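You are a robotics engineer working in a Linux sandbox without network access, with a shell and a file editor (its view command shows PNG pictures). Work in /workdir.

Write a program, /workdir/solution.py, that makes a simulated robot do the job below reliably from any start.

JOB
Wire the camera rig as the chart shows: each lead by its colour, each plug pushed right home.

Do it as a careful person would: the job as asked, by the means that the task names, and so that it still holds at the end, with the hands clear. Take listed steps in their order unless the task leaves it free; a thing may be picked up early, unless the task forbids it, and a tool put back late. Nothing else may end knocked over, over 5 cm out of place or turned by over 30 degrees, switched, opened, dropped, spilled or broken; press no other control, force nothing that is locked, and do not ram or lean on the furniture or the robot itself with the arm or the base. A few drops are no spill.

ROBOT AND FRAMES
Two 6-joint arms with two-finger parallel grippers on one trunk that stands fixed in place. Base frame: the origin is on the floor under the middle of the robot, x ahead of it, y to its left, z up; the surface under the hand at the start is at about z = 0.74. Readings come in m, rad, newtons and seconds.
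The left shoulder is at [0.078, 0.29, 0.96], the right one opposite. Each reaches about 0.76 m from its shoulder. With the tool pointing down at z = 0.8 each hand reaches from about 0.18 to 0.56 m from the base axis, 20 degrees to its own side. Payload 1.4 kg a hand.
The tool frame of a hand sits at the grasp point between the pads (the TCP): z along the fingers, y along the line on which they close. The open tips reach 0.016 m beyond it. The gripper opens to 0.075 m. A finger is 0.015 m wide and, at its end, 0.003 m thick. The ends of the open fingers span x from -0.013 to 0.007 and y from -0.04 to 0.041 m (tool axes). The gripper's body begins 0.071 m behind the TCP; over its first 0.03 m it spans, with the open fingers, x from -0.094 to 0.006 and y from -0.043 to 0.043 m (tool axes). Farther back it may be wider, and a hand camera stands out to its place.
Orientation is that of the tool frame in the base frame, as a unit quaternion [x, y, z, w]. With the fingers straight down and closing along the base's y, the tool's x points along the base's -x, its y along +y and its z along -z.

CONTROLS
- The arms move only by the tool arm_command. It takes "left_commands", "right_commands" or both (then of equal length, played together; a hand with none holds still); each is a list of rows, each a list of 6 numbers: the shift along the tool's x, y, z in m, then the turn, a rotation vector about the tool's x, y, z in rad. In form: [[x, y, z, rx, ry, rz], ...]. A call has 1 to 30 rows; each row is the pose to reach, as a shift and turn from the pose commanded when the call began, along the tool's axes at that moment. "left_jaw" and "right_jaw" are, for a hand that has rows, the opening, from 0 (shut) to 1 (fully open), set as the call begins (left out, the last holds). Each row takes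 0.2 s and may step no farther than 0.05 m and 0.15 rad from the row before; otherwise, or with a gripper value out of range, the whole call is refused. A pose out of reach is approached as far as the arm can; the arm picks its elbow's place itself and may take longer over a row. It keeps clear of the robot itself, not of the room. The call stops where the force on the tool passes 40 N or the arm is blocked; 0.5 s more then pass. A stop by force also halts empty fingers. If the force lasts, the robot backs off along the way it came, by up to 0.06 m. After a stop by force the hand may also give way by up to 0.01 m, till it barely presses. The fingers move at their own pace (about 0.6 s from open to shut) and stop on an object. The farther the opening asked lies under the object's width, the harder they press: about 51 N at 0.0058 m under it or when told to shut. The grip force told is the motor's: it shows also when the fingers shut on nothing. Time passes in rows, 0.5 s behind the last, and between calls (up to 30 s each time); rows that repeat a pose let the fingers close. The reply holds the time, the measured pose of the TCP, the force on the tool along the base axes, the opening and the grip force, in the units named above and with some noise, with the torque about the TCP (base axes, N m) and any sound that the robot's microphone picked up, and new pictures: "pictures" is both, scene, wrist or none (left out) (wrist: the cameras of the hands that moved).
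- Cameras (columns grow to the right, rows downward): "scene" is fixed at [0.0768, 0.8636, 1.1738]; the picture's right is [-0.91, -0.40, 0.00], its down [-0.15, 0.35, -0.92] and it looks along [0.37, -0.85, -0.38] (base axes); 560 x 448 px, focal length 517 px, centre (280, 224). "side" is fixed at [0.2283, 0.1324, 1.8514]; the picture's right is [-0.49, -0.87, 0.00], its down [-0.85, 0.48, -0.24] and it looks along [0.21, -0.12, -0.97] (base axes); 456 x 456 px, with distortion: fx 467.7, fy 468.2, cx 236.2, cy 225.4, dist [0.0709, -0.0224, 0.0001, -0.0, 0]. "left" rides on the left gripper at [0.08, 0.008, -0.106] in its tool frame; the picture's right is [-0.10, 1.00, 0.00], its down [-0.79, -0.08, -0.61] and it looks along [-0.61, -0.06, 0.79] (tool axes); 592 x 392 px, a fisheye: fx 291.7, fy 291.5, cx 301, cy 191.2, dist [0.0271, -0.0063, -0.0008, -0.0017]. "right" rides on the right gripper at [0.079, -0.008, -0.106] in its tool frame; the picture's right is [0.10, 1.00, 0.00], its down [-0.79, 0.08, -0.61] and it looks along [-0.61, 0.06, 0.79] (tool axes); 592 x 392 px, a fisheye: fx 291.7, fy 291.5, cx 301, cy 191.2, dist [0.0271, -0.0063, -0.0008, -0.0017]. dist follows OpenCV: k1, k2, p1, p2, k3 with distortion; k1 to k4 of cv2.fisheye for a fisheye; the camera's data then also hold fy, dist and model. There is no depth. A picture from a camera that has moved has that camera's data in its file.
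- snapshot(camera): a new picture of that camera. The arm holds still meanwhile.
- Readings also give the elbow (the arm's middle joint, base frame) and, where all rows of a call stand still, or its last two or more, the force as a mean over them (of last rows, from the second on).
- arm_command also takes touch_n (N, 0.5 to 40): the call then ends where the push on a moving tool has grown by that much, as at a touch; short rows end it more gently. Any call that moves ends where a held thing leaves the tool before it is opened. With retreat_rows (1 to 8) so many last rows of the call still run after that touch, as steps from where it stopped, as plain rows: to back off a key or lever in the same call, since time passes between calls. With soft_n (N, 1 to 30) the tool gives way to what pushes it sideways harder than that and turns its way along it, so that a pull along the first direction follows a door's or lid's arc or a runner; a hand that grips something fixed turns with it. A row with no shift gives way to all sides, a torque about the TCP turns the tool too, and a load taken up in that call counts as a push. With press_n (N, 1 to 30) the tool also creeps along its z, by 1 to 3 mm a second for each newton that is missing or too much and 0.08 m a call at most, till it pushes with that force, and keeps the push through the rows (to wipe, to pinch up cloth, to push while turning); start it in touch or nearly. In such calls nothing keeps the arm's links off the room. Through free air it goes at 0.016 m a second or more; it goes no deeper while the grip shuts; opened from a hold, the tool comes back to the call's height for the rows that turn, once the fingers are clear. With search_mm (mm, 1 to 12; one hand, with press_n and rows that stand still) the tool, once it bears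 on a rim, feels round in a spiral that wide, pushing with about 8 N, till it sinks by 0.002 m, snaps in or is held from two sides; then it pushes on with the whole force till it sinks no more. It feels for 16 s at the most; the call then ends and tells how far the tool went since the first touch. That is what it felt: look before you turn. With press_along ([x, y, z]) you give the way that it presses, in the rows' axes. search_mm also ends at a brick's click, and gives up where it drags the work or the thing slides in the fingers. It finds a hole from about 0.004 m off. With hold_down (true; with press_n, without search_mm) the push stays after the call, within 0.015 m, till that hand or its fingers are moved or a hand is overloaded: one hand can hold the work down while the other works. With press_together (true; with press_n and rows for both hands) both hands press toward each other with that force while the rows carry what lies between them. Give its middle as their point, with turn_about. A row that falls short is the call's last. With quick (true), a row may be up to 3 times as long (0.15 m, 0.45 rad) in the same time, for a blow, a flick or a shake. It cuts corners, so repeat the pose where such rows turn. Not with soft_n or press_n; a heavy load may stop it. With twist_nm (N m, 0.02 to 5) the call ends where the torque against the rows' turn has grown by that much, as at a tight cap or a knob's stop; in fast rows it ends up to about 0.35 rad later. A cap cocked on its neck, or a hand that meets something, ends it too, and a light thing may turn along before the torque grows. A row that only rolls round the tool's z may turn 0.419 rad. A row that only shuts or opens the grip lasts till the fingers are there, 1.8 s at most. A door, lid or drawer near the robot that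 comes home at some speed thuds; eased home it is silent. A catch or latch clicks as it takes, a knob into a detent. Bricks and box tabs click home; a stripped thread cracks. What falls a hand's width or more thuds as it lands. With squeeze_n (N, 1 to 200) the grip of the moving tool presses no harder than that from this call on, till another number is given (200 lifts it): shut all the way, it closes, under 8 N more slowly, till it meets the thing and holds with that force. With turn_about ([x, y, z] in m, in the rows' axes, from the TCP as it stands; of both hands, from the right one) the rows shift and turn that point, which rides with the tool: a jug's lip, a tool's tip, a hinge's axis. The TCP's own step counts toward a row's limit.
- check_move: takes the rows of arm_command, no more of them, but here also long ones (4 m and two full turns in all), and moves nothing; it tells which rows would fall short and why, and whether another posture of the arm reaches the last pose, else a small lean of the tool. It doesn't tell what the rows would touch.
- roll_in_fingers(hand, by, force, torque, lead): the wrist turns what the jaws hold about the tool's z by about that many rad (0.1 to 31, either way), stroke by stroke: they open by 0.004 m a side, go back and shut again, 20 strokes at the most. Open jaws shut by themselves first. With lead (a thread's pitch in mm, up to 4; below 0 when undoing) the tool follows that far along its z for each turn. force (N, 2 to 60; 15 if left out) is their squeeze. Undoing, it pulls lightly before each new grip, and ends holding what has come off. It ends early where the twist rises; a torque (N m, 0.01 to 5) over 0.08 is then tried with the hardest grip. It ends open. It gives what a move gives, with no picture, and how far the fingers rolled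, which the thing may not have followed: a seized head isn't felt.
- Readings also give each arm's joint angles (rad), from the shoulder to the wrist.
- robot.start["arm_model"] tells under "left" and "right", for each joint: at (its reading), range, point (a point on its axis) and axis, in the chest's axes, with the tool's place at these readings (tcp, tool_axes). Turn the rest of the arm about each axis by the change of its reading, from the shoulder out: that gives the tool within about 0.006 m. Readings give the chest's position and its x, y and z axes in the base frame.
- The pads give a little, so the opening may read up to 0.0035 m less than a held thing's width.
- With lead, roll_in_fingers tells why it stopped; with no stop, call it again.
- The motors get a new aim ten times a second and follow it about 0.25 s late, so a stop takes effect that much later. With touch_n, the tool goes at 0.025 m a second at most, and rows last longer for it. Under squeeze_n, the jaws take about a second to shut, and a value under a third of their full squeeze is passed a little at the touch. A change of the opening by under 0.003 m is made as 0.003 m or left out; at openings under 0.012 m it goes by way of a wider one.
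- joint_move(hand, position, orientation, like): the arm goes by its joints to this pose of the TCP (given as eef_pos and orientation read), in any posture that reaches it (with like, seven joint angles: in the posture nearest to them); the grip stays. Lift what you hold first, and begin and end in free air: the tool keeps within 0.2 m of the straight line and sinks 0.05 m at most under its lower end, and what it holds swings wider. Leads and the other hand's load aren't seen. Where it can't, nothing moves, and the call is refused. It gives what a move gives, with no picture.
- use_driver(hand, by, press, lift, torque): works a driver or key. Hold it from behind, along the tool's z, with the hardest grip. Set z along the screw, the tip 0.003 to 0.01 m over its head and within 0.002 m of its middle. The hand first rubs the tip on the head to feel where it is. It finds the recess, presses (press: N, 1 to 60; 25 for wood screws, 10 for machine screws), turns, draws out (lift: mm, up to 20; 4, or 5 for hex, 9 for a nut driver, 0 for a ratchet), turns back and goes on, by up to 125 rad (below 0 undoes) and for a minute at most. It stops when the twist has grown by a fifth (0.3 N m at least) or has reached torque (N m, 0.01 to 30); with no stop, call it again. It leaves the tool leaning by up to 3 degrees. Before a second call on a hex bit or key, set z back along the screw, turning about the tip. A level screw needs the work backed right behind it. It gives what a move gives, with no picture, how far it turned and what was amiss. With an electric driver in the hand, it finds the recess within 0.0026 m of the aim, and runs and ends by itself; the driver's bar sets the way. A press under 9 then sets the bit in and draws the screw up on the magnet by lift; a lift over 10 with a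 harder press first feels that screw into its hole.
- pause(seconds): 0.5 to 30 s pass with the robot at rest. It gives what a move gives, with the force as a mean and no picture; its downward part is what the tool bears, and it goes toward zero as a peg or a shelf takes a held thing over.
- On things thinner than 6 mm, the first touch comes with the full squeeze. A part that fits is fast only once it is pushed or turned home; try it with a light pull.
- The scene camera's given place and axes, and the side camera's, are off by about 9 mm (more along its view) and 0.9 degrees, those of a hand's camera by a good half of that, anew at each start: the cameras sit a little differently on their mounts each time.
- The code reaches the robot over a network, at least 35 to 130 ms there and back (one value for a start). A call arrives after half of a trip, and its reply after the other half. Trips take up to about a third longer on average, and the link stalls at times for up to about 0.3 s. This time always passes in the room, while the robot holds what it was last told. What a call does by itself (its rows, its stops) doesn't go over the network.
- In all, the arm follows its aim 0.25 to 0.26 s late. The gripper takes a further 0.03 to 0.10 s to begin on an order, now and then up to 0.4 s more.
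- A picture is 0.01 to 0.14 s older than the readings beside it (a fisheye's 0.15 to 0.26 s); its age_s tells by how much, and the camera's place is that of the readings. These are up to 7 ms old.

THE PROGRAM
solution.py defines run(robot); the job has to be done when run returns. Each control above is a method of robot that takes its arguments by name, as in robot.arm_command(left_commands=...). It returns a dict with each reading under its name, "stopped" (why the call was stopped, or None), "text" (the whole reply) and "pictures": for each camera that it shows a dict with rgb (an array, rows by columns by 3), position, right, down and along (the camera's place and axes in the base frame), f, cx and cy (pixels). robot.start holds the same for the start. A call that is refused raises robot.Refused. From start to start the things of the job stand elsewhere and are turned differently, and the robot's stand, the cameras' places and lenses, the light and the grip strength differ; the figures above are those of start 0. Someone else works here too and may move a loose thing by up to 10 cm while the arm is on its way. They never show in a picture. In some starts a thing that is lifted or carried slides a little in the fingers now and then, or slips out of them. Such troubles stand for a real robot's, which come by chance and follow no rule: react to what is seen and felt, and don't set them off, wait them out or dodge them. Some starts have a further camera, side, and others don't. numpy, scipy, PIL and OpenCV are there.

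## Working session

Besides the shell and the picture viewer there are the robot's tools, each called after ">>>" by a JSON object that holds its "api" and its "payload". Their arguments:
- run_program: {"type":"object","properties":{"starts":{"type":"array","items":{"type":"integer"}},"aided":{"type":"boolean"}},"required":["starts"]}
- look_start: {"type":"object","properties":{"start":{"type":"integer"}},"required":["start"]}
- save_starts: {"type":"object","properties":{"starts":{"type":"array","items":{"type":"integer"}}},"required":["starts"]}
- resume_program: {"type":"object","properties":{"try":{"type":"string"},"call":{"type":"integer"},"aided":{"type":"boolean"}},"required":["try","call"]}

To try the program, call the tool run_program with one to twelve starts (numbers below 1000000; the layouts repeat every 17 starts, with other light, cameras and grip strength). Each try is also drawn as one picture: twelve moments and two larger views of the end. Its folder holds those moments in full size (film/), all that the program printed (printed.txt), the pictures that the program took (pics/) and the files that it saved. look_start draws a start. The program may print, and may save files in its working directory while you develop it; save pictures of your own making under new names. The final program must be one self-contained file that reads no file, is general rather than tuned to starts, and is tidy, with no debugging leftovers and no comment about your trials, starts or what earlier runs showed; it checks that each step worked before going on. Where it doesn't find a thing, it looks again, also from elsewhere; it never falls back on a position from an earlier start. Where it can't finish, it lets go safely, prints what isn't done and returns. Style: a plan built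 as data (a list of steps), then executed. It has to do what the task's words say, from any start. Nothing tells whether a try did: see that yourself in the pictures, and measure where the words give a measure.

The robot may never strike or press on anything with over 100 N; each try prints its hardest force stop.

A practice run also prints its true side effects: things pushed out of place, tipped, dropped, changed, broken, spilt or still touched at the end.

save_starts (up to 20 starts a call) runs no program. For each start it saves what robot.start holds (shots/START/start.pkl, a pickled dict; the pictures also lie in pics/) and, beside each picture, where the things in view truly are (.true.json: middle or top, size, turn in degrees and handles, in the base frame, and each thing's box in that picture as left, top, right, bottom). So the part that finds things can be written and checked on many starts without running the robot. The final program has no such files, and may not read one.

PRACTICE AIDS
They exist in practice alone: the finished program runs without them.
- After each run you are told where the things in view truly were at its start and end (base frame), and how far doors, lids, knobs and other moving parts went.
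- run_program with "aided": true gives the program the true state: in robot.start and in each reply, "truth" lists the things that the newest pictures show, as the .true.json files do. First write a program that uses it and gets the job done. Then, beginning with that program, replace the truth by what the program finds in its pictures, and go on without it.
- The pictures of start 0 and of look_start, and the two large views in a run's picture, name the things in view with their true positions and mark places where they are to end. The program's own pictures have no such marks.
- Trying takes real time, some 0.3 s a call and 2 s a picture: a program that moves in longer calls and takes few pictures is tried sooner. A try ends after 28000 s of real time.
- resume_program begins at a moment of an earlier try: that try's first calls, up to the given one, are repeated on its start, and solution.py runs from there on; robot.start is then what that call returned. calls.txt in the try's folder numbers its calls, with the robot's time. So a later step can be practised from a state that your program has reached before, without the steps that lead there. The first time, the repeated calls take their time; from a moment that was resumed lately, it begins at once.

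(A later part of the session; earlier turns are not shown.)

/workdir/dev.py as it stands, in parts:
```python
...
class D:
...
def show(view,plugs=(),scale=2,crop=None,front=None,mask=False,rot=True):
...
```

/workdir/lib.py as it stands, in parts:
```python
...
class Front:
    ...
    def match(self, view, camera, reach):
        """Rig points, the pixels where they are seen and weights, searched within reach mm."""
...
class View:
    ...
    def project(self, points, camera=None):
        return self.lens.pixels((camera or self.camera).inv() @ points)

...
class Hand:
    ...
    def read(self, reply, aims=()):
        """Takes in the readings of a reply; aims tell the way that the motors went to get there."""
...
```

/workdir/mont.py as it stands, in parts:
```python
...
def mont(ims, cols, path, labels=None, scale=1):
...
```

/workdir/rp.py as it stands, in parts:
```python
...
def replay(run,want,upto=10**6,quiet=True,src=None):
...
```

```bash
cd /workdir && sed -n 280,297p job.py && cat dev.py build.py sec.py an4.py raw.py && ls runs | tail -20 && ls runs/022_start13 && ls
```

```text
            tried = sum(np.linalg.norm(spot - other) < 0.01 for other in self.tried_spots)
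            return (4 * grip.clutter + 8 * abs(grip.spot.p[0] + HOLD_AT) + 0.3 * (not grip.on_body) + 0.5 * tried
                    + 0.4 * abs(grip.tilt - 20 * DEG) + 0.15 * heading ** 2)

        for grip in sorted(plug.grips(), key=cost):
            for side in self.sides_near(plug.middle[1]):
                if self.allows(side, plug, grip):
                    return side, grip
        raise Setback("there is no way to take hold of the plug")

    def free_place(self, plug, socket, least):
        """A clear place for the held plug, at least so far from where it lay; the pose of the plug there."""
        ground, hand = plug.ground, self.hand
        taken = np.where(ground.seen, ~np.isin(ground.paint, (BARE, COLOURS.index(plug.colour))), 0.2).astype(np.float32)
        lines = [other.pose @ np.array([[0, 0, 0], [-0.05, 0, 0]]) for other in self.loose]
        lines += [socket_pose(end) @ np.array([[0, 0, 0], [-0.11, 0, 0]]) for end in self.seated]
        for line in lines:
            cv2.line(taken, *map(tuple, ground.cells(line).round().astype(int)), 1.0, 12)
"""Development helpers: recorder, replay, debug views."""
import pickle, glob, os, sys, time, json
import numpy as np, cv2
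from scipy.spatial.transform import Rotation
np.set_printoptions(suppress=True,linewidth=250,precision=1,floatmode='fixed')
def pp(P): return np.r_[P.p*1000,np.degrees(Rotation.from_matrix(P.R).as_rotvec())]
def dd(d): return np.r_[d[:3]*1000,np.degrees(d[3:])]
def notes(r): return [l for l in r['text'].split('\n') if not l.startswith(('left_','right_','chest','t:','left joints','right joints'))]
def pack(r):
    r=dict(r); r['pictures']={k:{**p,'rgb':cv2.imencode('.png',p['rgb'],[cv2.IMWRITE_PNG_COMPRESSION,1])[1]} for k,p in r.get('pictures',{}).items()}
    return r
def unpack(r):
    r=dict(r); r['pictures']={k:{**p,'rgb':cv2.imdecode(p['rgb'],1)} for k,p in r['pictures'].items()}
    return r
def rundir(n):
    a,_,b=str(n).partition('.')
    return glob.glob(f'/workdir/runs/{int(a):03d}_'+(f'start{b}' if b else '*'))[0]
def load(n):
    f=open(rundir(n)+'/log.pkl','rb'); first=pickle.load(f)
    if isinstance(first,tuple): return first
    log=[]
    try:
        while True: log.append(pickle.load(f))
    except (EOFError,pickle.UnpicklingError): return first,log
class Rec:
    """Records calls; replays the first n calls of an earlier run before it goes live."""
    def __init__(s,robot,run=None,n=0):
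        s.r=robot; s.log=[]; s.old=[]; s.t=0
        s.Refused=robot.Refused if robot else RuntimeError
        if run is None: s.start=robot.start
        else:
            st,log=load(run); s.start=unpack(st); s.old=log[:n]
        s.f=open('log.pkl','wb') if robot else None
        s.put(pack(s.start))
    def put(s,x):
        if s.f: pickle.dump(x,s.f); s.f.flush()
    def __getattr__(s,n):
        def g(**k):
            i=len(s.log)
            if i<len(s.old):
                m,k0,r=s.old[i]; assert m==n,(i,m,n); s.put(s.old[i]); s.old[i]=None; r=unpack(r)
            else:
                if s.r is None: raise EOFError
                r=getattr(s.r,n)(**k); s.put((n,k,pack(r)))
            s.log.append(n)
            s.t=r.get('t',s.t); s.last=r
            if r.get('stopped') or r.get('heard') or 'short' in r['text']: D.say('  !!',n,[l[:90] for l in notes(r) if 'so far' not in l])
            return r
        return g
    def save(s): pass
class D:
    robot=None; views=[]; store=False; out=None; cap=480
    @classmethod
    def say(c,*a): print(f'[{len(c.robot.log)}]',*a,file=c.out or sys.stdout,flush=True)
    @classmethod
    def keep(c,tag,view,plugs,*a):
        c.say(tag,*a)
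        if c.store and c.store(len(c.robot.log),tag): c.views.append((len(c.robot.log),tag,view,list(plugs)))
    @classmethod
    def truth(c,hand,colour):
        return [(t['centre'],t.get('yaw'),t.get('tilt')) for t in hand.reply.get('truth',[]) if t['name']==colour+' plug' and t['centre'][2]>.76]
def show(view,plugs=(),scale=2,crop=None,front=None,mask=False,rot=True):
    im=np.clip(view.rgb*1.25,0,255).astype(np.uint8)
    if mask: im[view.open==0]//=2
    im=cv2.resize(im,None,fx=scale,fy=scale,interpolation=cv2.INTER_CUBIC)
    def dots(uv,c,r=0):
        for u in (uv+.5)*scale-.5:
            if np.isfinite(u).all() and abs(u).max()<1e4: cv2.circle(im,(round(u[0]),round(u[1])),r,c,-1)
    for shape,pose in plugs:
        if (view.camera.inv()@pose.p)[2]>.02: dots(view.project(shape.outline(view,pose)[-2]),(0,255,255))
    if front is not None: dots(view.project(front.points),(255,0,0),1)
    if crop is not None:
        x0,y0,x1,y1=[int(c*scale) for c in crop]; im=im[max(y0,0):y1,max(x0,0):x1]
    return np.ascontiguousarray(np.rot90(im,2)) if rot else im
def harness(run,robot,old=None,n=0):
    D.robot=Rec(robot,old,n)
    if robot is not None: D.out=open('out.txt','w')
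    import io,contextlib
    buf=io.StringIO()
    try:
        with contextlib.redirect_stdout(buf if robot is not None else sys.stdout): run(D.robot)
    finally:
        if robot is not None:
            L=buf.getvalue().strip().split('\n'); print(len(D.robot.log),'calls',len(L)-1,'setbacks;',L[-1])
"""python build.py [dev [RUN N] | final] -> solution.py"""
import sys
def source(dev):
    job=open('/workdir/job.py').read().split('\n')[1:]
    lines=open('/workdir/lib.py').read().rstrip('\n').split('\n')+['']+job
    if dev: return '\n'.join(lines)
    return '\n'.join(l for l in lines if not l.endswith('#dev'))
if __name__=='__main__':
    if sys.argv[1]=='final': out=source(False)
    else:
        old=f",'{sys.argv[2]}',{int(sys.argv[3])}" if len(sys.argv)>2 else ''
        out=source(True)+f"\nimport sys; sys.path.insert(0,'/workdir')\nfrom dev import D,pp,dd,harness\n_run=run\ndef run(robot): harness(_run,robot{old})\n"
    open('/workdir/solution.py','w').write(out)
"""python sec.py RUN.START 'pattern' [kinds]: sections of the log"""
import sys,re
from dev import rundir
on=False; kinds=sys.argv[3].split(',') if len(sys.argv)>3 else None
rng=re.fullmatch(r'(\d+)-(\d+)',sys.argv[2])
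for l in open(rundir(sys.argv[1])+'/out.txt'):
    if rng: m=re.match(r'\[(\d+)\]',l); on=m and int(rng[1])<=int(m[1])<=int(rng[2])
    elif '=====' in l: on=re.search(sys.argv[2],l)
    if on and (not kinds or '=====' in l or 'SETB' in l or any(f' {k}' in l[:16] for k in kinds)):
        l=re.sub(r'\[\(\[.*\)\]','',l) if len(sys.argv)<5 else l
        print(re.sub(r' +',' ',l).replace('[ ','[').rstrip()[:200])
"""when do seated plugs move"""
import sys,re
from dev import *
for run in sys.argv[1:]:
    st,log=load(run); last={}
    sec=[(int(re.match(r'\[(\d+)',l)[1]),re.sub(r' +',' ',l.split(']',1)[1]).strip()[:46]) for l in open(rundir(run)+'/out.txt') if re.match(r'\[\d+\] (=====|tow|put down|SETB|held|width|land|push)',l)]
    for i,(n,k,r) in enumerate(log):
        if not r['pictures']: continue
        for t in r.get('truth',[]):
            c=t['centre']
            if 'plug' in t['name'] and c[0]>.517 and abs(c[2]-.781)<.004:
                key=(t['name'],round(c[1]/.02)); key=next((q for q in last if q[0]==key[0] and abs(last[q][1][1]-c[1])<.008),key)
                yaw=(t['yaw']+90+90)%180-90
                if key in last and i-last[key][3]>8 and (abs(yaw-last[key][2])>=2.5 or abs(c[0]-last[key][1][0])>.0015):
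                    print(run,t['name'],c,yaw,'between',last[key][0],i+1,'was',last[key][1][0],last[key][2],'|',[f'{j} {s[:28] if "==" in s else s.split()[0]}' for j,s in sec if last[key][0]-6<=j<=i+1 and ('==' in s or j>=last[key][0])][-7:])
                    last[key]=(i+1,c,yaw,last[key][3])
                elif key in last and i-last[key][3]>8: last[key]=(i+1,*last[key][1:])
                else: last[key]=(i+1,c,yaw,last[key][3] if key in last else i)
"""python raw.py RUN.START:call,call ... [-s scale] [-c cols] [-k crop]: raw pictures"""
import sys
from dev import *
from mont import mont
a=sys.argv[1:]; opt={'-s':'1','-c':'3','-k':'None'}
for k in opt:
    if k in a: i=a.index(k); opt[k]=a[i+1]; del a[i:i+2]
ims=[];lab=[];crop=eval(opt['-k']); sc=float(opt['-s'])
for x in a:
    run,calls=x.split(':'); st,log=load(run)
    for c in map(int,calls.split(',')):
        while not log[c-1][2]['pictures']: c+=1
        for p in unpack(log[c-1][2])['pictures'].values():
            im=np.rot90(p['rgb'],2); im=np.clip(im*(110/max(np.median(im),30)),0,255).astype(np.uint8)
            if crop: im=im[crop[1]:crop[3],crop[0]:crop[2]]
            ims.append(cv2.resize(im,None,fx=sc,fy=sc,interpolation=cv2.INTER_CUBIC)); lab.append(f'{run} {c}')
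mont(ims,int(opt['-c']),'v/a.png',lab)
018_start3
018_start4
018_start5
018_start6
018_start7
018_start8
020_start2
021_start0
022_start1
022_start10
022_start11
022_start12
022_start13
022_start14
022_start15
022_start16
022_start2
022_start4
022_start5
022_start9
calls.txt
film
film.png
log.pkl
out.txt
pics
printed.txt
solution.py
__pycache__
an1.py
an2.py
an3.py
an4.py
build.py
collect.py
data
dev.py
ds.py
exp1.py
job.py
jt.py
lib.py
mont.py
old
pics
plot.py
raw.py
rp.py
runs
sec.py
shots
solution.py
start0
t1.py
t10.py
t11.py
t12.py
t2.py
t3.py
t4.py
t5.py
t6.py
t7.py
t8.py
t9.py
v
```

View /workdir/runs/022_start13/film.png

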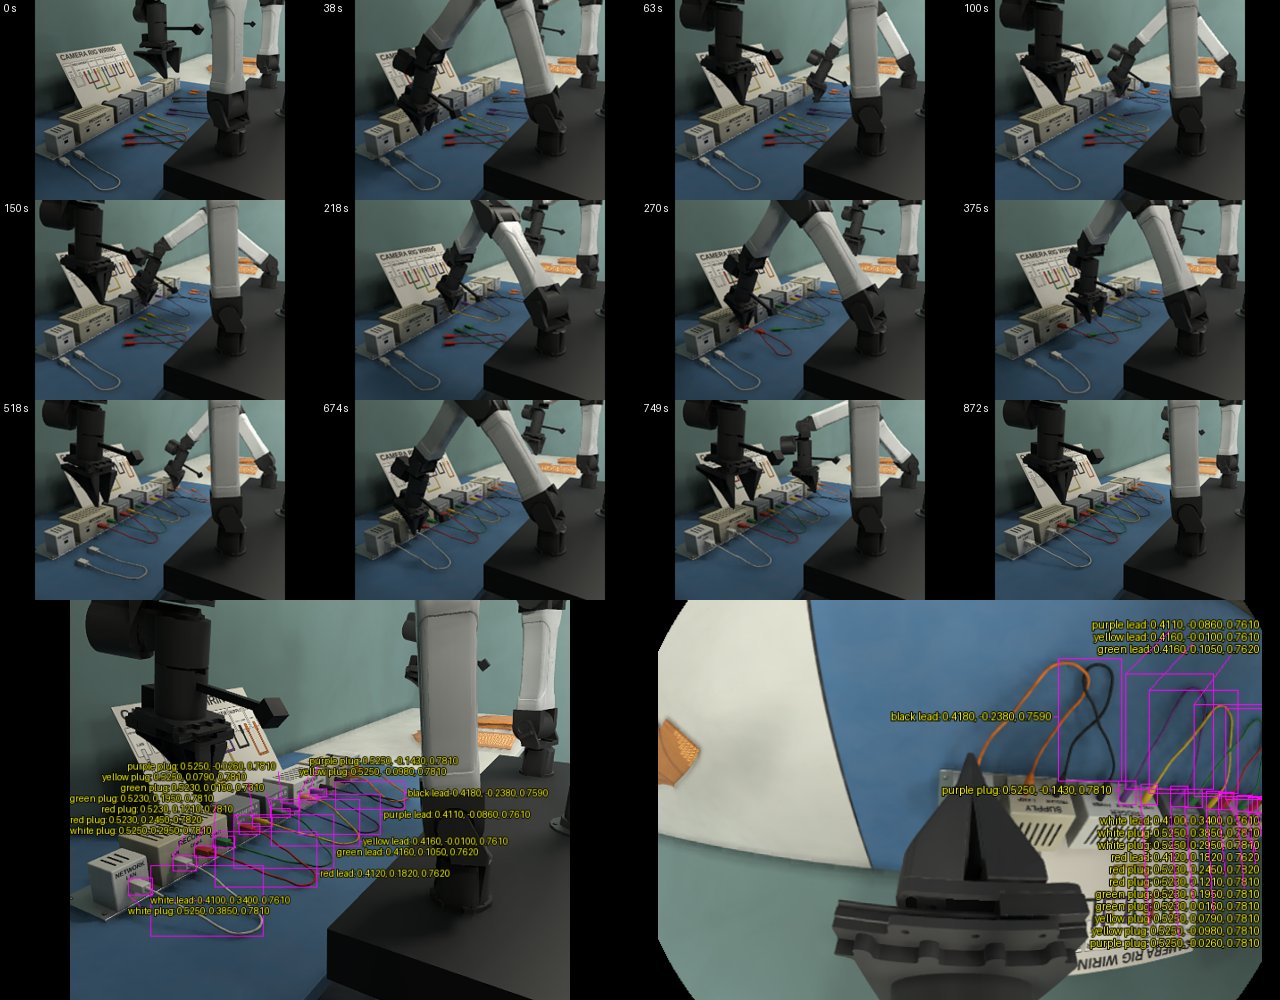

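```bash
cd /workdir && for s in 1 2 4 5 9 10 11 12 13 14 15 16; do echo "== $s: $(tail -1 runs/022_start$s/calls.txt | cut -c1-60)"; grep -h SETBACK runs/022_start$s/out.txt | sed 's/^\[[0-9]*\] SETBACK //' | sort | uniq -c; grep -c 'tow ' runs/022_start$s/out.txt; done
```

```text
== 1: 248 549.5 s arm_command
      1 pick the plug is not to be made out in the fingers
2
== 2: 243 526.2 s arm_command
      1 approach the plug is not where it was
      1 insert the plug has shifted in the fingers
2
== 4: 348 775.1 s arm_command
      3 insert the plug has shifted in the fingers
      3 pick the plug is not to be made out in the fingers
2
== 5: 234 506.8 s arm_command
      1 insert the plug has shifted in the fingers
0
== 9: 483 1072.3 s arm_command
      3 approach the plug is not where it was
      1 insert the plug does not go in
     10 pick the fingers do not get down beside the plug
      3 pick the grip is not on the plug alone
      2 pick the plug is not under the hand
16
== 10: 358 764.8 s arm_command
      2 approach the plug is not where it was
      3 carry the plug has shifted in the fingers
5
== 11: 304 648.1 s arm_command
      1 approach the plug is not where it was
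      1 carry the plug has shifted in the fingers
      1 insert the plug has shifted in the fingers
      1 pick the grip is not on the plug alone
      2 pick the plug is not to be made out in the fingers
3
== 12: 230 492.9 s arm_command
1
== 13: 395 871.8 s arm_command
      2 approach the plug is not where it was
      1 carry the plug has shifted in the fingers
      6 insert the plug has shifted in the fingers
      2 pick the fingers do not get down beside the plug
      1 pick the grip is not on the plug alone
5
== 14: 262 548.9 s arm_command
      1 approach the plug is not where it was
      1 pick the plug is not to be made out in the fingers
3
== 15: 273 596.3 s arm_command
      2 insert the plug has shifted in the fingers
      1 pick the plug is not under the hand
2
== 16: 321 692.6 s arm_command
      3 approach the plug is not where it was
      1 carry the plug has shifted in the fingers
      2 look_back the plug is not where it was
      3 pick the fingers do not get down beside the plug
9
```

```bash
cd /workdir && for s in 2 4 5 10 11 13 15 16; do python - <<EOF
import re
L=open('runs/022_start$s/out.txt').read().split('\n')
sec=''
for i,l in enumerate(L):
    if '=====' in l: sec=' '.join(l.split()[2:5]); j=i
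    if 'has shifted' in l:
        print('--- $s',sec, l[:22])
        for k in range(j,i):
            if re.match(r'\[\d+\] (held|grip|push)',L[k]):
                t=re.sub(r' +',' ',L[k]).replace('[ ','[')
                t=re.sub(r'\[\(\[.*\)\]','',t)
                t=re.sub(r'(grip \d+) \[[^\]]*\]',r'\1',t)
                if k>i-5 or 'held' in t: print('   ',t[:130])
EOF
done
```

```text
--- 2 white NETWORK/LAN [-27.1 [219] SETBACK insert t
    [217] held 4 [-0.2 0.2 0.0 -0.0 -0.3 0.5] 0.54 0.68 nominal [0.8 0.2 -0.1 -0.2 -0.0 0.5]
    [218] grip 6 rear 0.2 0.79 0.0158 
    [219] grip 8 rear 0.5 0.33 0.0158 
--- 4 white NETWORK/LAN [-97.9 [53] SETBACK insert th
    [51] held 6 [0.1 -0.1 0.3 -0.0 -0.0 0.1] 0.56 0.32 nominal [0.6 -0.0 0.1 -0.0 0.3 0.1]
    [52] grip 16 rear 0.1 0.41 0.016 
    [53] grip 14 rear 3.1 0.67 0.016 
--- 4 white NETWORK/LAN [-110.0 [164] SETBACK insert t
    [158] held 0 [0.1 -0.1 0.3 -0.0 0.1 0.5] 0.5 0.27 nominal [-0.1 -0.1 0.0 -0.0 0.6 0.5]
    [163] grip 11 rear 0.3 0.55 0.0158 
    [164] grip 11 rear 2.5 0.73 0.0158 
--- 4 yellow CAMERA A/SYNC [282] SETBACK insert t
    [256] held 4 [0.7 0.4 1.8 -0.0 0.0 0.4] 0.74 0.48 nominal [-0.8 -0.2 1.7 0.0 0.3 0.4]
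    [277] push 30 17 [1.0 0.4 -0.7 0.0 -0.1 0.2] nose [8.5 0.0 2.6] [-0.1 -1.5 0.4] [0.6 -0.3 -2.8]  ['pop'] 
    [278] push 33 16 [-0.2 -0.1 0.1 0.0 0.0 -0.0] nose [8.7 -0.0 2.6] [-0.0 -1.4 0.4] [-0.7 -0.4 -3.4]  ['pop'] 
    [279] push 36 18 [-0.2 0.1 0.0 0.0 0.0 -0.0] nose [9.2 0.0 2.6] [-0.1 -1.6 0.4] [-1.5 0.2 -1.2]  ['pop'] 
    [282] grip 19 change [-0.0 -0.1 -1.9 -0.0 4.6 -0.1] 0.0 1.0 0.0115 
--- 5 yellow CAMERA A/SYNC [210] SETBACK insert t
    [192] held 5 [-0.3 0.2 -0.1 0.0 -0.0 0.7] 1.0 0.81 nominal [2.1 0.3 0.1 0.0 -0.2 0.7]
    [208] push 7.5 29 [-1.0 -0.2 -0.1 -0.0 0.2 -0.2] nose [0.2 0.6 1.6] [-0.4 0.1 -0.6] [-8.5 1.0 0.1]  [] 
    [210] grip 17 change [0.9 0.1 11.4 -0.1 -21.1 0.0] 0.59 0.69 0.0113 
--- 10 white NETWORK/LAN [-48.9 [205] SETBACK carry th
    [204] held 0 [-0.0 -0.2 0.1 0.1 -0.0 0.4] 0.56 0.7 nominal [0.3 -0.2 0.0 0.1 0.3 0.4]
    [205] grip 8 rear 1.6 0.58 0.016 
--- 10 white RECORDER/LAN [-66.6 [240] SETBACK carry th
    [239] held 0 [0.1 -0.2 0.4 0.1 0.0 0.2] 0.61 0.5 nominal [4.9 -0.2 0.5 0.1 -0.2 0.2]
    [240] grip 16 rear 2.4 0.57 0.016 
--- 10 white RECORDER/LAN [-68.7 [289] SETBACK carry th
    [288] held 10 [0.2 -0.0 0.4 -0.1 -0.0 0.0] 0.59 0.55 nominal [3.8 -0.0 0.5 -0.1 -0.1 0.0]
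    [289] grip 17 rear 2.6 0.64 0.016 
--- 11 white NETWORK/LAN [-87.1 [33] SETBACK insert th
    [31] held 12 [0.0 -0.4 0.1 0.1 0.1 0.6] 0.67 0.56 nominal [3.1 -0.4 0.0 0.1 0.2 0.6]
    [32] grip 14 rear 0.3 0.37 0.016 
    [33] grip 14 rear 3.4 0.64 0.016 
--- 11 white RECORDER/LAN [-54.7 [177] SETBACK carry th
    [176] held 4 [-0.1 0.6 0.1 -0.0 0.0 1.2] 0.55 0.54 nominal [-0.2 0.6 -0.0 -0.0 0.3 1.2]
    [177] grip 16 rear 1.7 0.5 0.0162 
--- 13 white RECORDER/LAN [-27.8 [153] SETBACK insert t
    [150] held 8 [0.1 -0.0 0.2 -0.0 -0.1 -0.2] 0.7 0.32 nominal [-0.2 -0.0 0.1 -0.0 -0.0 -0.2]
    [152] grip 18 rear 0.2 0.56 0.0161 
    [153] grip 17 rear 2.0 0.63 0.0161 
--- 13 white NETWORK/LAN [-42.6 [216] SETBACK insert t
    [188] held 8 [0.2 1.6 -0.0 -0.1 -0.0 1.7] 0.53 0.42 nominal [-1.9 1.6 -0.0 -0.1 0.0 1.7]
    [214] push 7.5 8 [-0.4 -0.0 -0.0 -0.0 0.1 -0.0] nose [0.3 -0.4 -0.7] [0.3 0.1 0.1] [-6.6 0.6 -0.5]  [] 
    [216] grip 8 rear 0.9 0.52 0.0158 
--- 13 white RECORDER/LAN [-74.5 [257] SETBACK insert t
    [254] held 4 [0.1 0.1 0.2 -0.1 -0.0 0.1] 0.46 0.9 nominal [2.4 0.1 0.2 -0.1 0.1 0.1]
    [256] grip 18 rear 0.2 0.61 0.0161 
    [257] grip 13 rear 1.0 0.48 0.0161 
--- 13 white RECORDER/LAN [-65.0 [280] SETBACK carry th
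    [279] held 5 [0.2 -0.2 0.5 -0.0 -0.0 -0.2] 0.59 0.24 nominal [3.7 -0.1 0.6 -0.0 -0.1 -0.2]
    [280] grip 11 rear 1.5 0.24 0.0161 
--- 13 white RECORDER/LAN [-65.0 [291] SETBACK insert t
    [289] held 4 [0.6 0.4 0.5 0.0 -0.0 1.9] 0.68 0.41 nominal [4.7 0.7 0.7 0.0 -0.3 1.9]
    [290] grip 10 rear 0.3 0.78 0.0158 
    [291] grip 15 rear 1.0 0.33 0.0158 
--- 13 white RECORDER/LAN [-65.0 [302] SETBACK insert t
    [300] held 5 [0.3 0.2 0.6 -0.3 -0.4 0.4] 0.83 0.85 nominal [2.1 0.3 0.6 -0.0 -0.4 0.4]
    [301] grip 11 rear 0.1 0.69 0.0161 
    [302] grip 13 rear 1.1 0.44 0.0161 
--- 13 white RECORDER/LAN [-65.0 [317] SETBACK insert t
    [315] held 5 [0.2 -0.1 0.6 -0.1 -0.2 -0.4] 0.64 0.68 nominal [2.0 -0.0 0.5 0.1 0.0 -0.4]
    [316] grip 11 rear 0.2 0.71 0.0158 
    [317] grip 15 rear 1.2 0.44 0.0158 
--- 15 yellow TRIGGER/SYNC A [142] SETBACK insert t
    [133] held 13 [-0.1 -0.0 0.1 -0.2 -0.4 -0.1] 0.83 0.83 nominal [1.3 -0.1 0.1 0.0 -0.6 -0.1]
    [141] grip 26 change [-1.3 0.0 -7.8 -0.1 14.3 -0.1] 0.42 0.69 0.0114 
    [142] grip 28 change [0.5 -0.0 8.0 0.2 -16.3 -0.1] 0.5 0.67 0.0114 
--- 15 yellow TRIGGER/SYNC A [230] SETBACK insert t
    [227] held 5 [-0.1 -0.2 0.3 -0.3 -0.2 -0.2] 0.94 0.68 nominal [-0.3 -0.2 0.4 0.0 -0.3 -0.2]
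    [229] grip 25 change [0.5 0.1 -0.6 -0.1 4.6 -0.3] 0.44 0.68 0.0114 
    [230] grip 22 change [0.3 0.2 -0.1 -0.0 2.4 0.0] 0.67 0.77 0.0114 
--- 16 yellow TRIGGER/SYNC A [235] SETBACK carry th
    [234] held 11 [0.1 0.1 0.0 -0.1 -0.1 0.4] 1.0 0.63 nominal [2.4 0.1 0.3 0.0 -0.4 0.4]
    [235] grip 22 change [1.2 -0.1 10.8 0.3 -20.3 -0.4] 0.54 0.66 0.0115 
```

```bash
cd /workdir && cat rp.py mont.py | head -60; python raw.py 22.13:150,152,153,254,256,257 22.4:51,52,53 22.11:31,32,33 -s 3 -c 3 -k "(220,110,370,215)"
```

```text
"""python rp.py RUN "[calls]" [crop] [scale] [cols]: replays a run with its own code and draws views"""
import sys, io, contextlib
from dev import *
from mont import mont
def replay(run,want,upto=10**6,quiet=True,src=None):
    g={'__name__':'x'}; exec(compile(src or open(rundir(run)+'/solution.py').read(),'sol','exec'),g)
    D.store=want; D.views=[]
    try:
        with contextlib.redirect_stdout(io.StringIO() if quiet else sys.stdout): harness(g['_run'],None,run,upto)
    except EOFError as e:
        tb=e.__traceback__
        while tb:
            if 'job' in tb.tb_frame.f_locals: g['JOB']=tb.tb_frame.f_locals['job']
            tb=tb.tb_next
    return g
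if __name__=='__main__':
    idx=eval(sys.argv[2]); crop=eval(sys.argv[3]) if len(sys.argv)>3 else None
    sc=float(sys.argv[4]) if len(sys.argv)>4 else (2.5 if crop else 1)
    g=replay(sys.argv[1],lambda i,t:i in idx,max(idx)); F=g['Front']()
    V=list({i:(i,t,v,p) for i,t,v,p in D.views}.values())
    mont([show(v,p,sc,crop,front=F) for i,t,v,p in V],int(sys.argv[5]) if len(sys.argv)>5 else 3,'v/a.png',[f'{i} {t}' for i,t,v,p in V])
import sys, cv2, numpy as np, pickle
def mont(ims, cols, path, labels=None, scale=1):
    h=max(i.shape[0] for i in ims); w=max(i.shape[1] for i in ims)
    rows=(len(ims)+cols-1)//cols
    o=np.zeros((rows*h,cols*w,3),np.uint8)
    for k,i in enumerate(ims):
        i=np.ascontiguousarray(i).copy()
        cv2.putText(i,str(labels[k] if labels else k),(4,16),0,0.5,(255,255,0),1,cv2.LINE_AA)
        o[k//cols*h:k//cols*h+i.shape[0],k%cols*w:k%cols*w+i.shape[1]]=i
    if scale!=1: o=cv2.resize(o,None,fx=scale,fy=scale,interpolation=cv2.INTER_CUBIC if scale>1 else cv2.INTER_AREA)
    cv2.imwrite(path,o[:,:,::-1])
```

View /workdir/v/a.png

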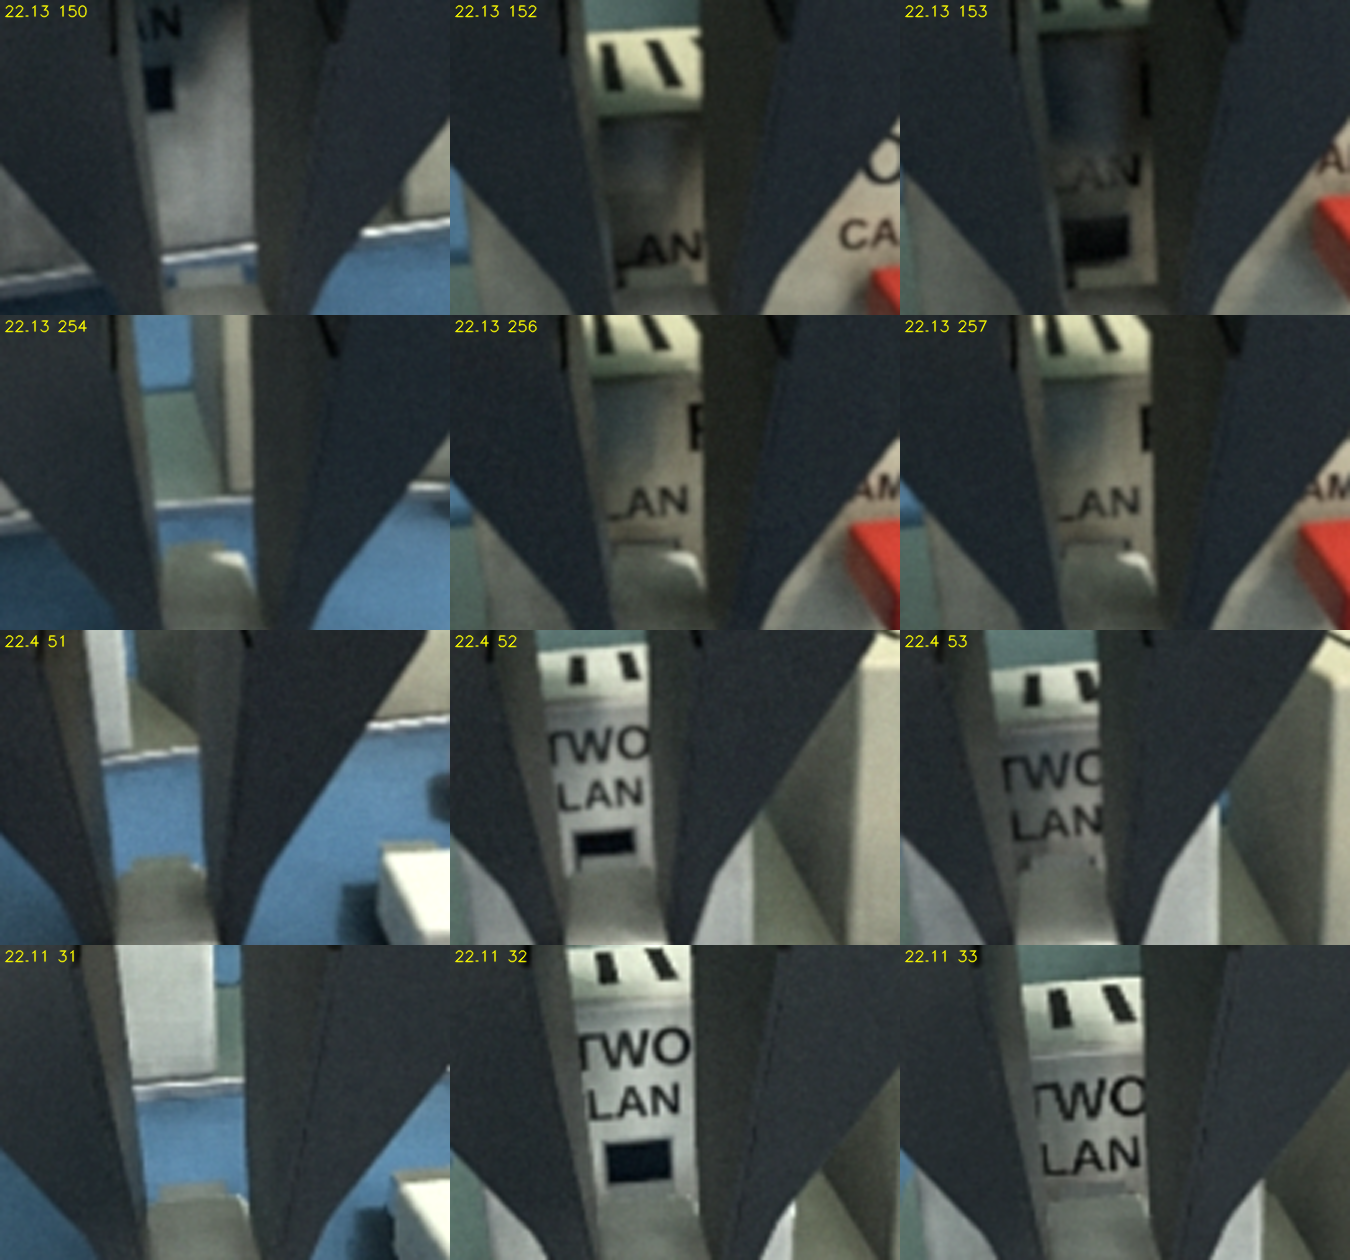

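```bash
cd /workdir && cat > t13.py <<'EOF'
import sys
from rp import *
ims=[];lab=[]
for a in sys.argv[1:]:
    run,calls=a.split(':'); idx=list(map(int,calls.split(',')))
    g=replay(run,lambda i,t:i in idx,max(idx))
    V=list({i:(i,t,v,p) for i,t,v,p in D.views}.values())
    for i,t,v,p in V:
        u=v.project(p[0][1]@np.array([[-.024,0,0]]))[0]
        im=show(v,p,3,(u[0]-50,u[1]-55,u[0]+50,u[1]+50)); ims.append(im); lab.append(f'{run} {i} {t}')
mont(ims,4 if len(ims)>9 else 3,'v/a.png',lab)
EOF
python t13.py 22.13:150,152,153,254,256,257 22.4:51,52,53 22.11:31,32,33 22.10:204,205,239,240; python sec.py 22.13 149-153 | cut -c1-170
```

```text
[149] pick 6 [-0.2 -0.3 -0.1 -0.1 0.1 -0.1] plug [-19.2 377.9 -32.5 -0.0 -0.1 -8.4] 0.58 off [4.2 -0.5 -2.0 -0.0 -0.0 1.6] [-1.1 0.2 4.1]
[149] pick 6 [-0.2 -0.3 -0.1 -0.1 0.1 -0.1] plug [-15.2 376.3 -34.5 0.1 -0.8 -10.1] 0.43 off [0.1 0.4 0.4 -0.2 0.6 3.2] [-1.1 0.2 4.1]
[150] width 0.0161 59.6
[150] held 8 [0.1 -0.0 0.2 -0.0 -0.1 -0.2] 0.7 0.32 nominal [-0.2 -0.0 0.1 -0.0 -0.0 -0.2]
[151] grip 16 [0.2 -0.0 0.2 0.2 -0.1 0.1] rear 0.7 0.69 0.0161
[151] land [0.0 0.4] lag [-0.8 -1.6] lead [0.6 1.2] nose [-8.0 -0.4 -0.8] [-1.9 -0.0 0.3]
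[152] grip 18 [-0.0 0.1 -0.2 0.0 0.0 0.1] rear 0.2 0.56 0.0161
[152] land [0.0 0.4] lag [-0.4 6.6] lead [0.9 -3.7] nose [12.1 0.0 6.8] [-0.4 0.2 -0.2]
[152] miss [0.7 11.6]
[153] grip 17 [-0.4 0.4 -0.2 -0.0 0.1 -0.0] rear 2.0 0.63 0.0161
[153] SETBACK insert the plug has shifted in the fingers
```

View /workdir/v/a.png

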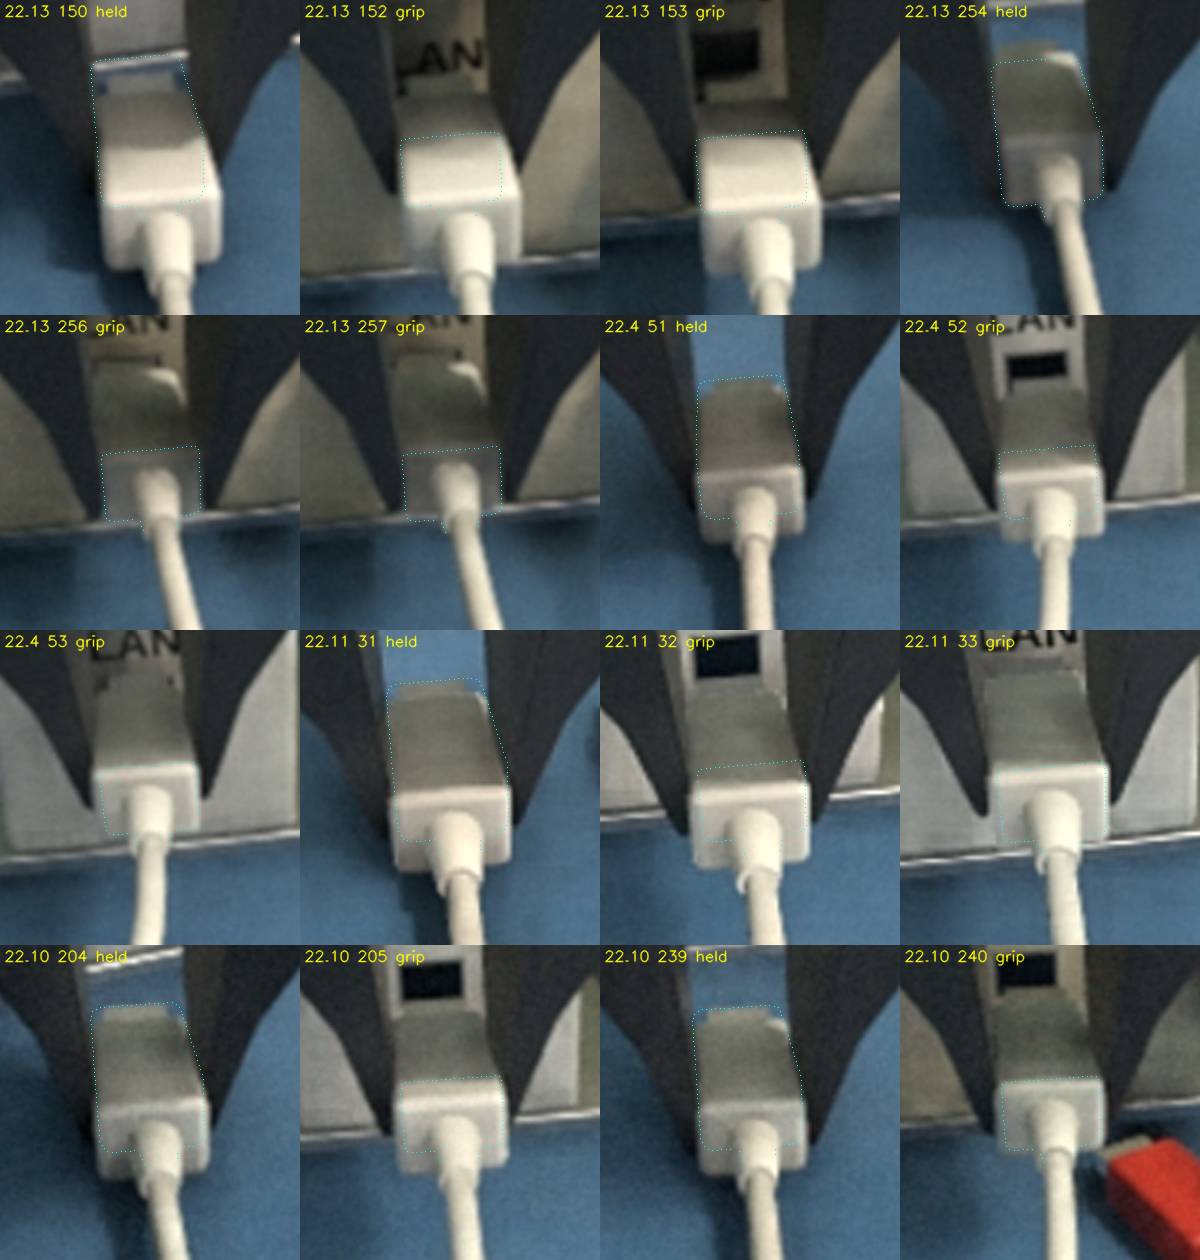

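```bash
cd /workdir && python sec.py 22.4 47-51 | cut -c1-190; python sec.py 22.11 27-31 | cut -c1-190; python sec.py 22.10 200-204 | cut -c1-190; python t13.py 22.4:49,50,51 22.11:29,30,31 22.10:202,203,204
```

```text
[48] note 7 [-0.1 -0.6 -1.1 -0.3 0.1 0.0] wh(-97,369,-12 s0.76 c0.01 v0.00 t9) wh(-108,316,-18 s0.75 c0.38 v0.00 t10) re(-74,221,-25 s0.85 c0.12 v0.00 t14)
[49] pick 7 [-0.1 0.4 -0.5 -0.1 0.1 0.2] plug [-100.2 370.5 -33.7 -0.1 -0.2 -11.5] 0.69 off [3.5 -1.0 20.1 0.3 -0.0 -0.7] [-0.3 -0.3 0.6]
[50] pick 5 [0.0 0.0 0.0 0.0 0.0 0.0] plug [-101.0 370.2 -34.3 -0.1 -0.1 -12.7] 0.55 off [1.8 -1.7 -1.2 0.2 -0.1 0.9] [-1.0 -0.3 3.3]
[50] pick 5 [0.0 0.0 0.0 0.0 0.0 0.0] plug [-98.1 369.8 -35.4 -0.2 0.0 -12.1] 0.57 off [-1.0 -1.1 -0.2 0.2 -0.2 0.2] [-1.0 -0.3 3.3]
[51] width 0.016 54.3
[51] held 6 [0.1 -0.1 0.3 -0.0 -0.0 0.1] 0.56 0.32 nominal [0.6 -0.0 0.1 -0.0 0.3 0.1]
[28] note 13 [0.2 -0.5 -0.9 -0.3 -0.0 -0.1] wh(-81,366,0 s0.77 c0.00 v0.00 t7) wh(-88,322,1 s0.78 c0.00 v0.00 t8) re(-57,265,-19 s0.86 c0.06 v0.00 t14) re(-74,218,-21 s0.86 c0.05 v0.00 t14) 
[29] pick 15 [1.1 0.7 -1.2 -0.2 0.1 0.3] plug [-82.5 366.3 -33.4 0.1 -0.4 0.6] 0.71 off [3.9 -0.6 20.3 -0.0 0.3 -0.8] [0.2 0.1 1.1]
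[30] pick 10 [-0.3 -0.3 -0.3 -0.0 0.0 -0.0] plug [-84.5 366.7 -34.2 -0.0 -0.1 1.0] 0.57 off [2.8 -1.0 -2.5 -0.0 0.1 -0.5] [-0.3 0.1 3.1]
[30] pick 10 [-0.3 -0.3 -0.3 -0.0 0.0 -0.0] plug [-78.9 365.7 -36.5 0.2 0.2 -1.6] 0.63 off [-2.7 -1.3 -0.4 -0.2 -0.2 2.1] [-0.3 0.1 3.1]
[31] width 0.016 52.2
[31] held 12 [0.0 -0.4 0.1 0.1 0.1 0.6] 0.67 0.56 nominal [3.1 -0.4 0.0 0.1 0.2 0.6]
[200] note 6 [0.8 -0.7 -0.5 -0.5 -0.2 0.1] wh(-32,453,-20 s0.89 c0.00 v0.00 t8) wh(-43,404,-20 s0.79 c0.00 v0.00 t9)
[201] pick 8 [-0.3 -0.7 -0.6 -0.4 0.2 0.3] plug [-46.8 405.1 -32.5 0.1 -0.0 -19.1] 0.75 off [-2.0 -2.0 12.9 -0.4 0.9 -0.1] [-1.1 -0.4 0.8]
[202] pick 0 [0.0 0.0 0.0 0.0 0.0 0.0] plug [-48.5 406.7 -33.2 0.1 -0.1 -18.8] 0.61 off [-1.0 -2.7 -2.6 -0.2 0.5 -0.3] [-0.7 -0.3 3.5]
[202] pick 0 [0.0 0.0 0.0 0.0 0.0 0.0] plug [-43.0 403.8 -35.6 0.0 -0.1 -20.6] 0.6 off [-6.8 -0.7 -0.2 -0.1 0.4 1.5] [-0.7 -0.3 3.5]
[203] pick 0 [0.0 0.0 0.0 0.0 0.0 0.0] plug [-44.1 404.7 -35.5 0.0 -0.2 -20.7] 0.62 off [1.8 0.8 -0.5 0.4 -0.0 0.0] [-1.9 -0.3 6.3]
[203] pick 0 [0.0 0.0 0.0 0.0 0.0 0.0] plug [-42.9 404.2 -36.0 0.2 -0.1 -20.8] 0.62 off [0.5 1.3 -0.0 0.2 -0.1 0.1] [-1.9 -0.3 6.3]
[204] width 0.016 49.6
[204] held 0 [-0.0 -0.2 0.1 0.1 -0.0 0.4] 0.56 0.7 nominal [0.3 -0.2 0.0 0.1 0.3 0.4]
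```

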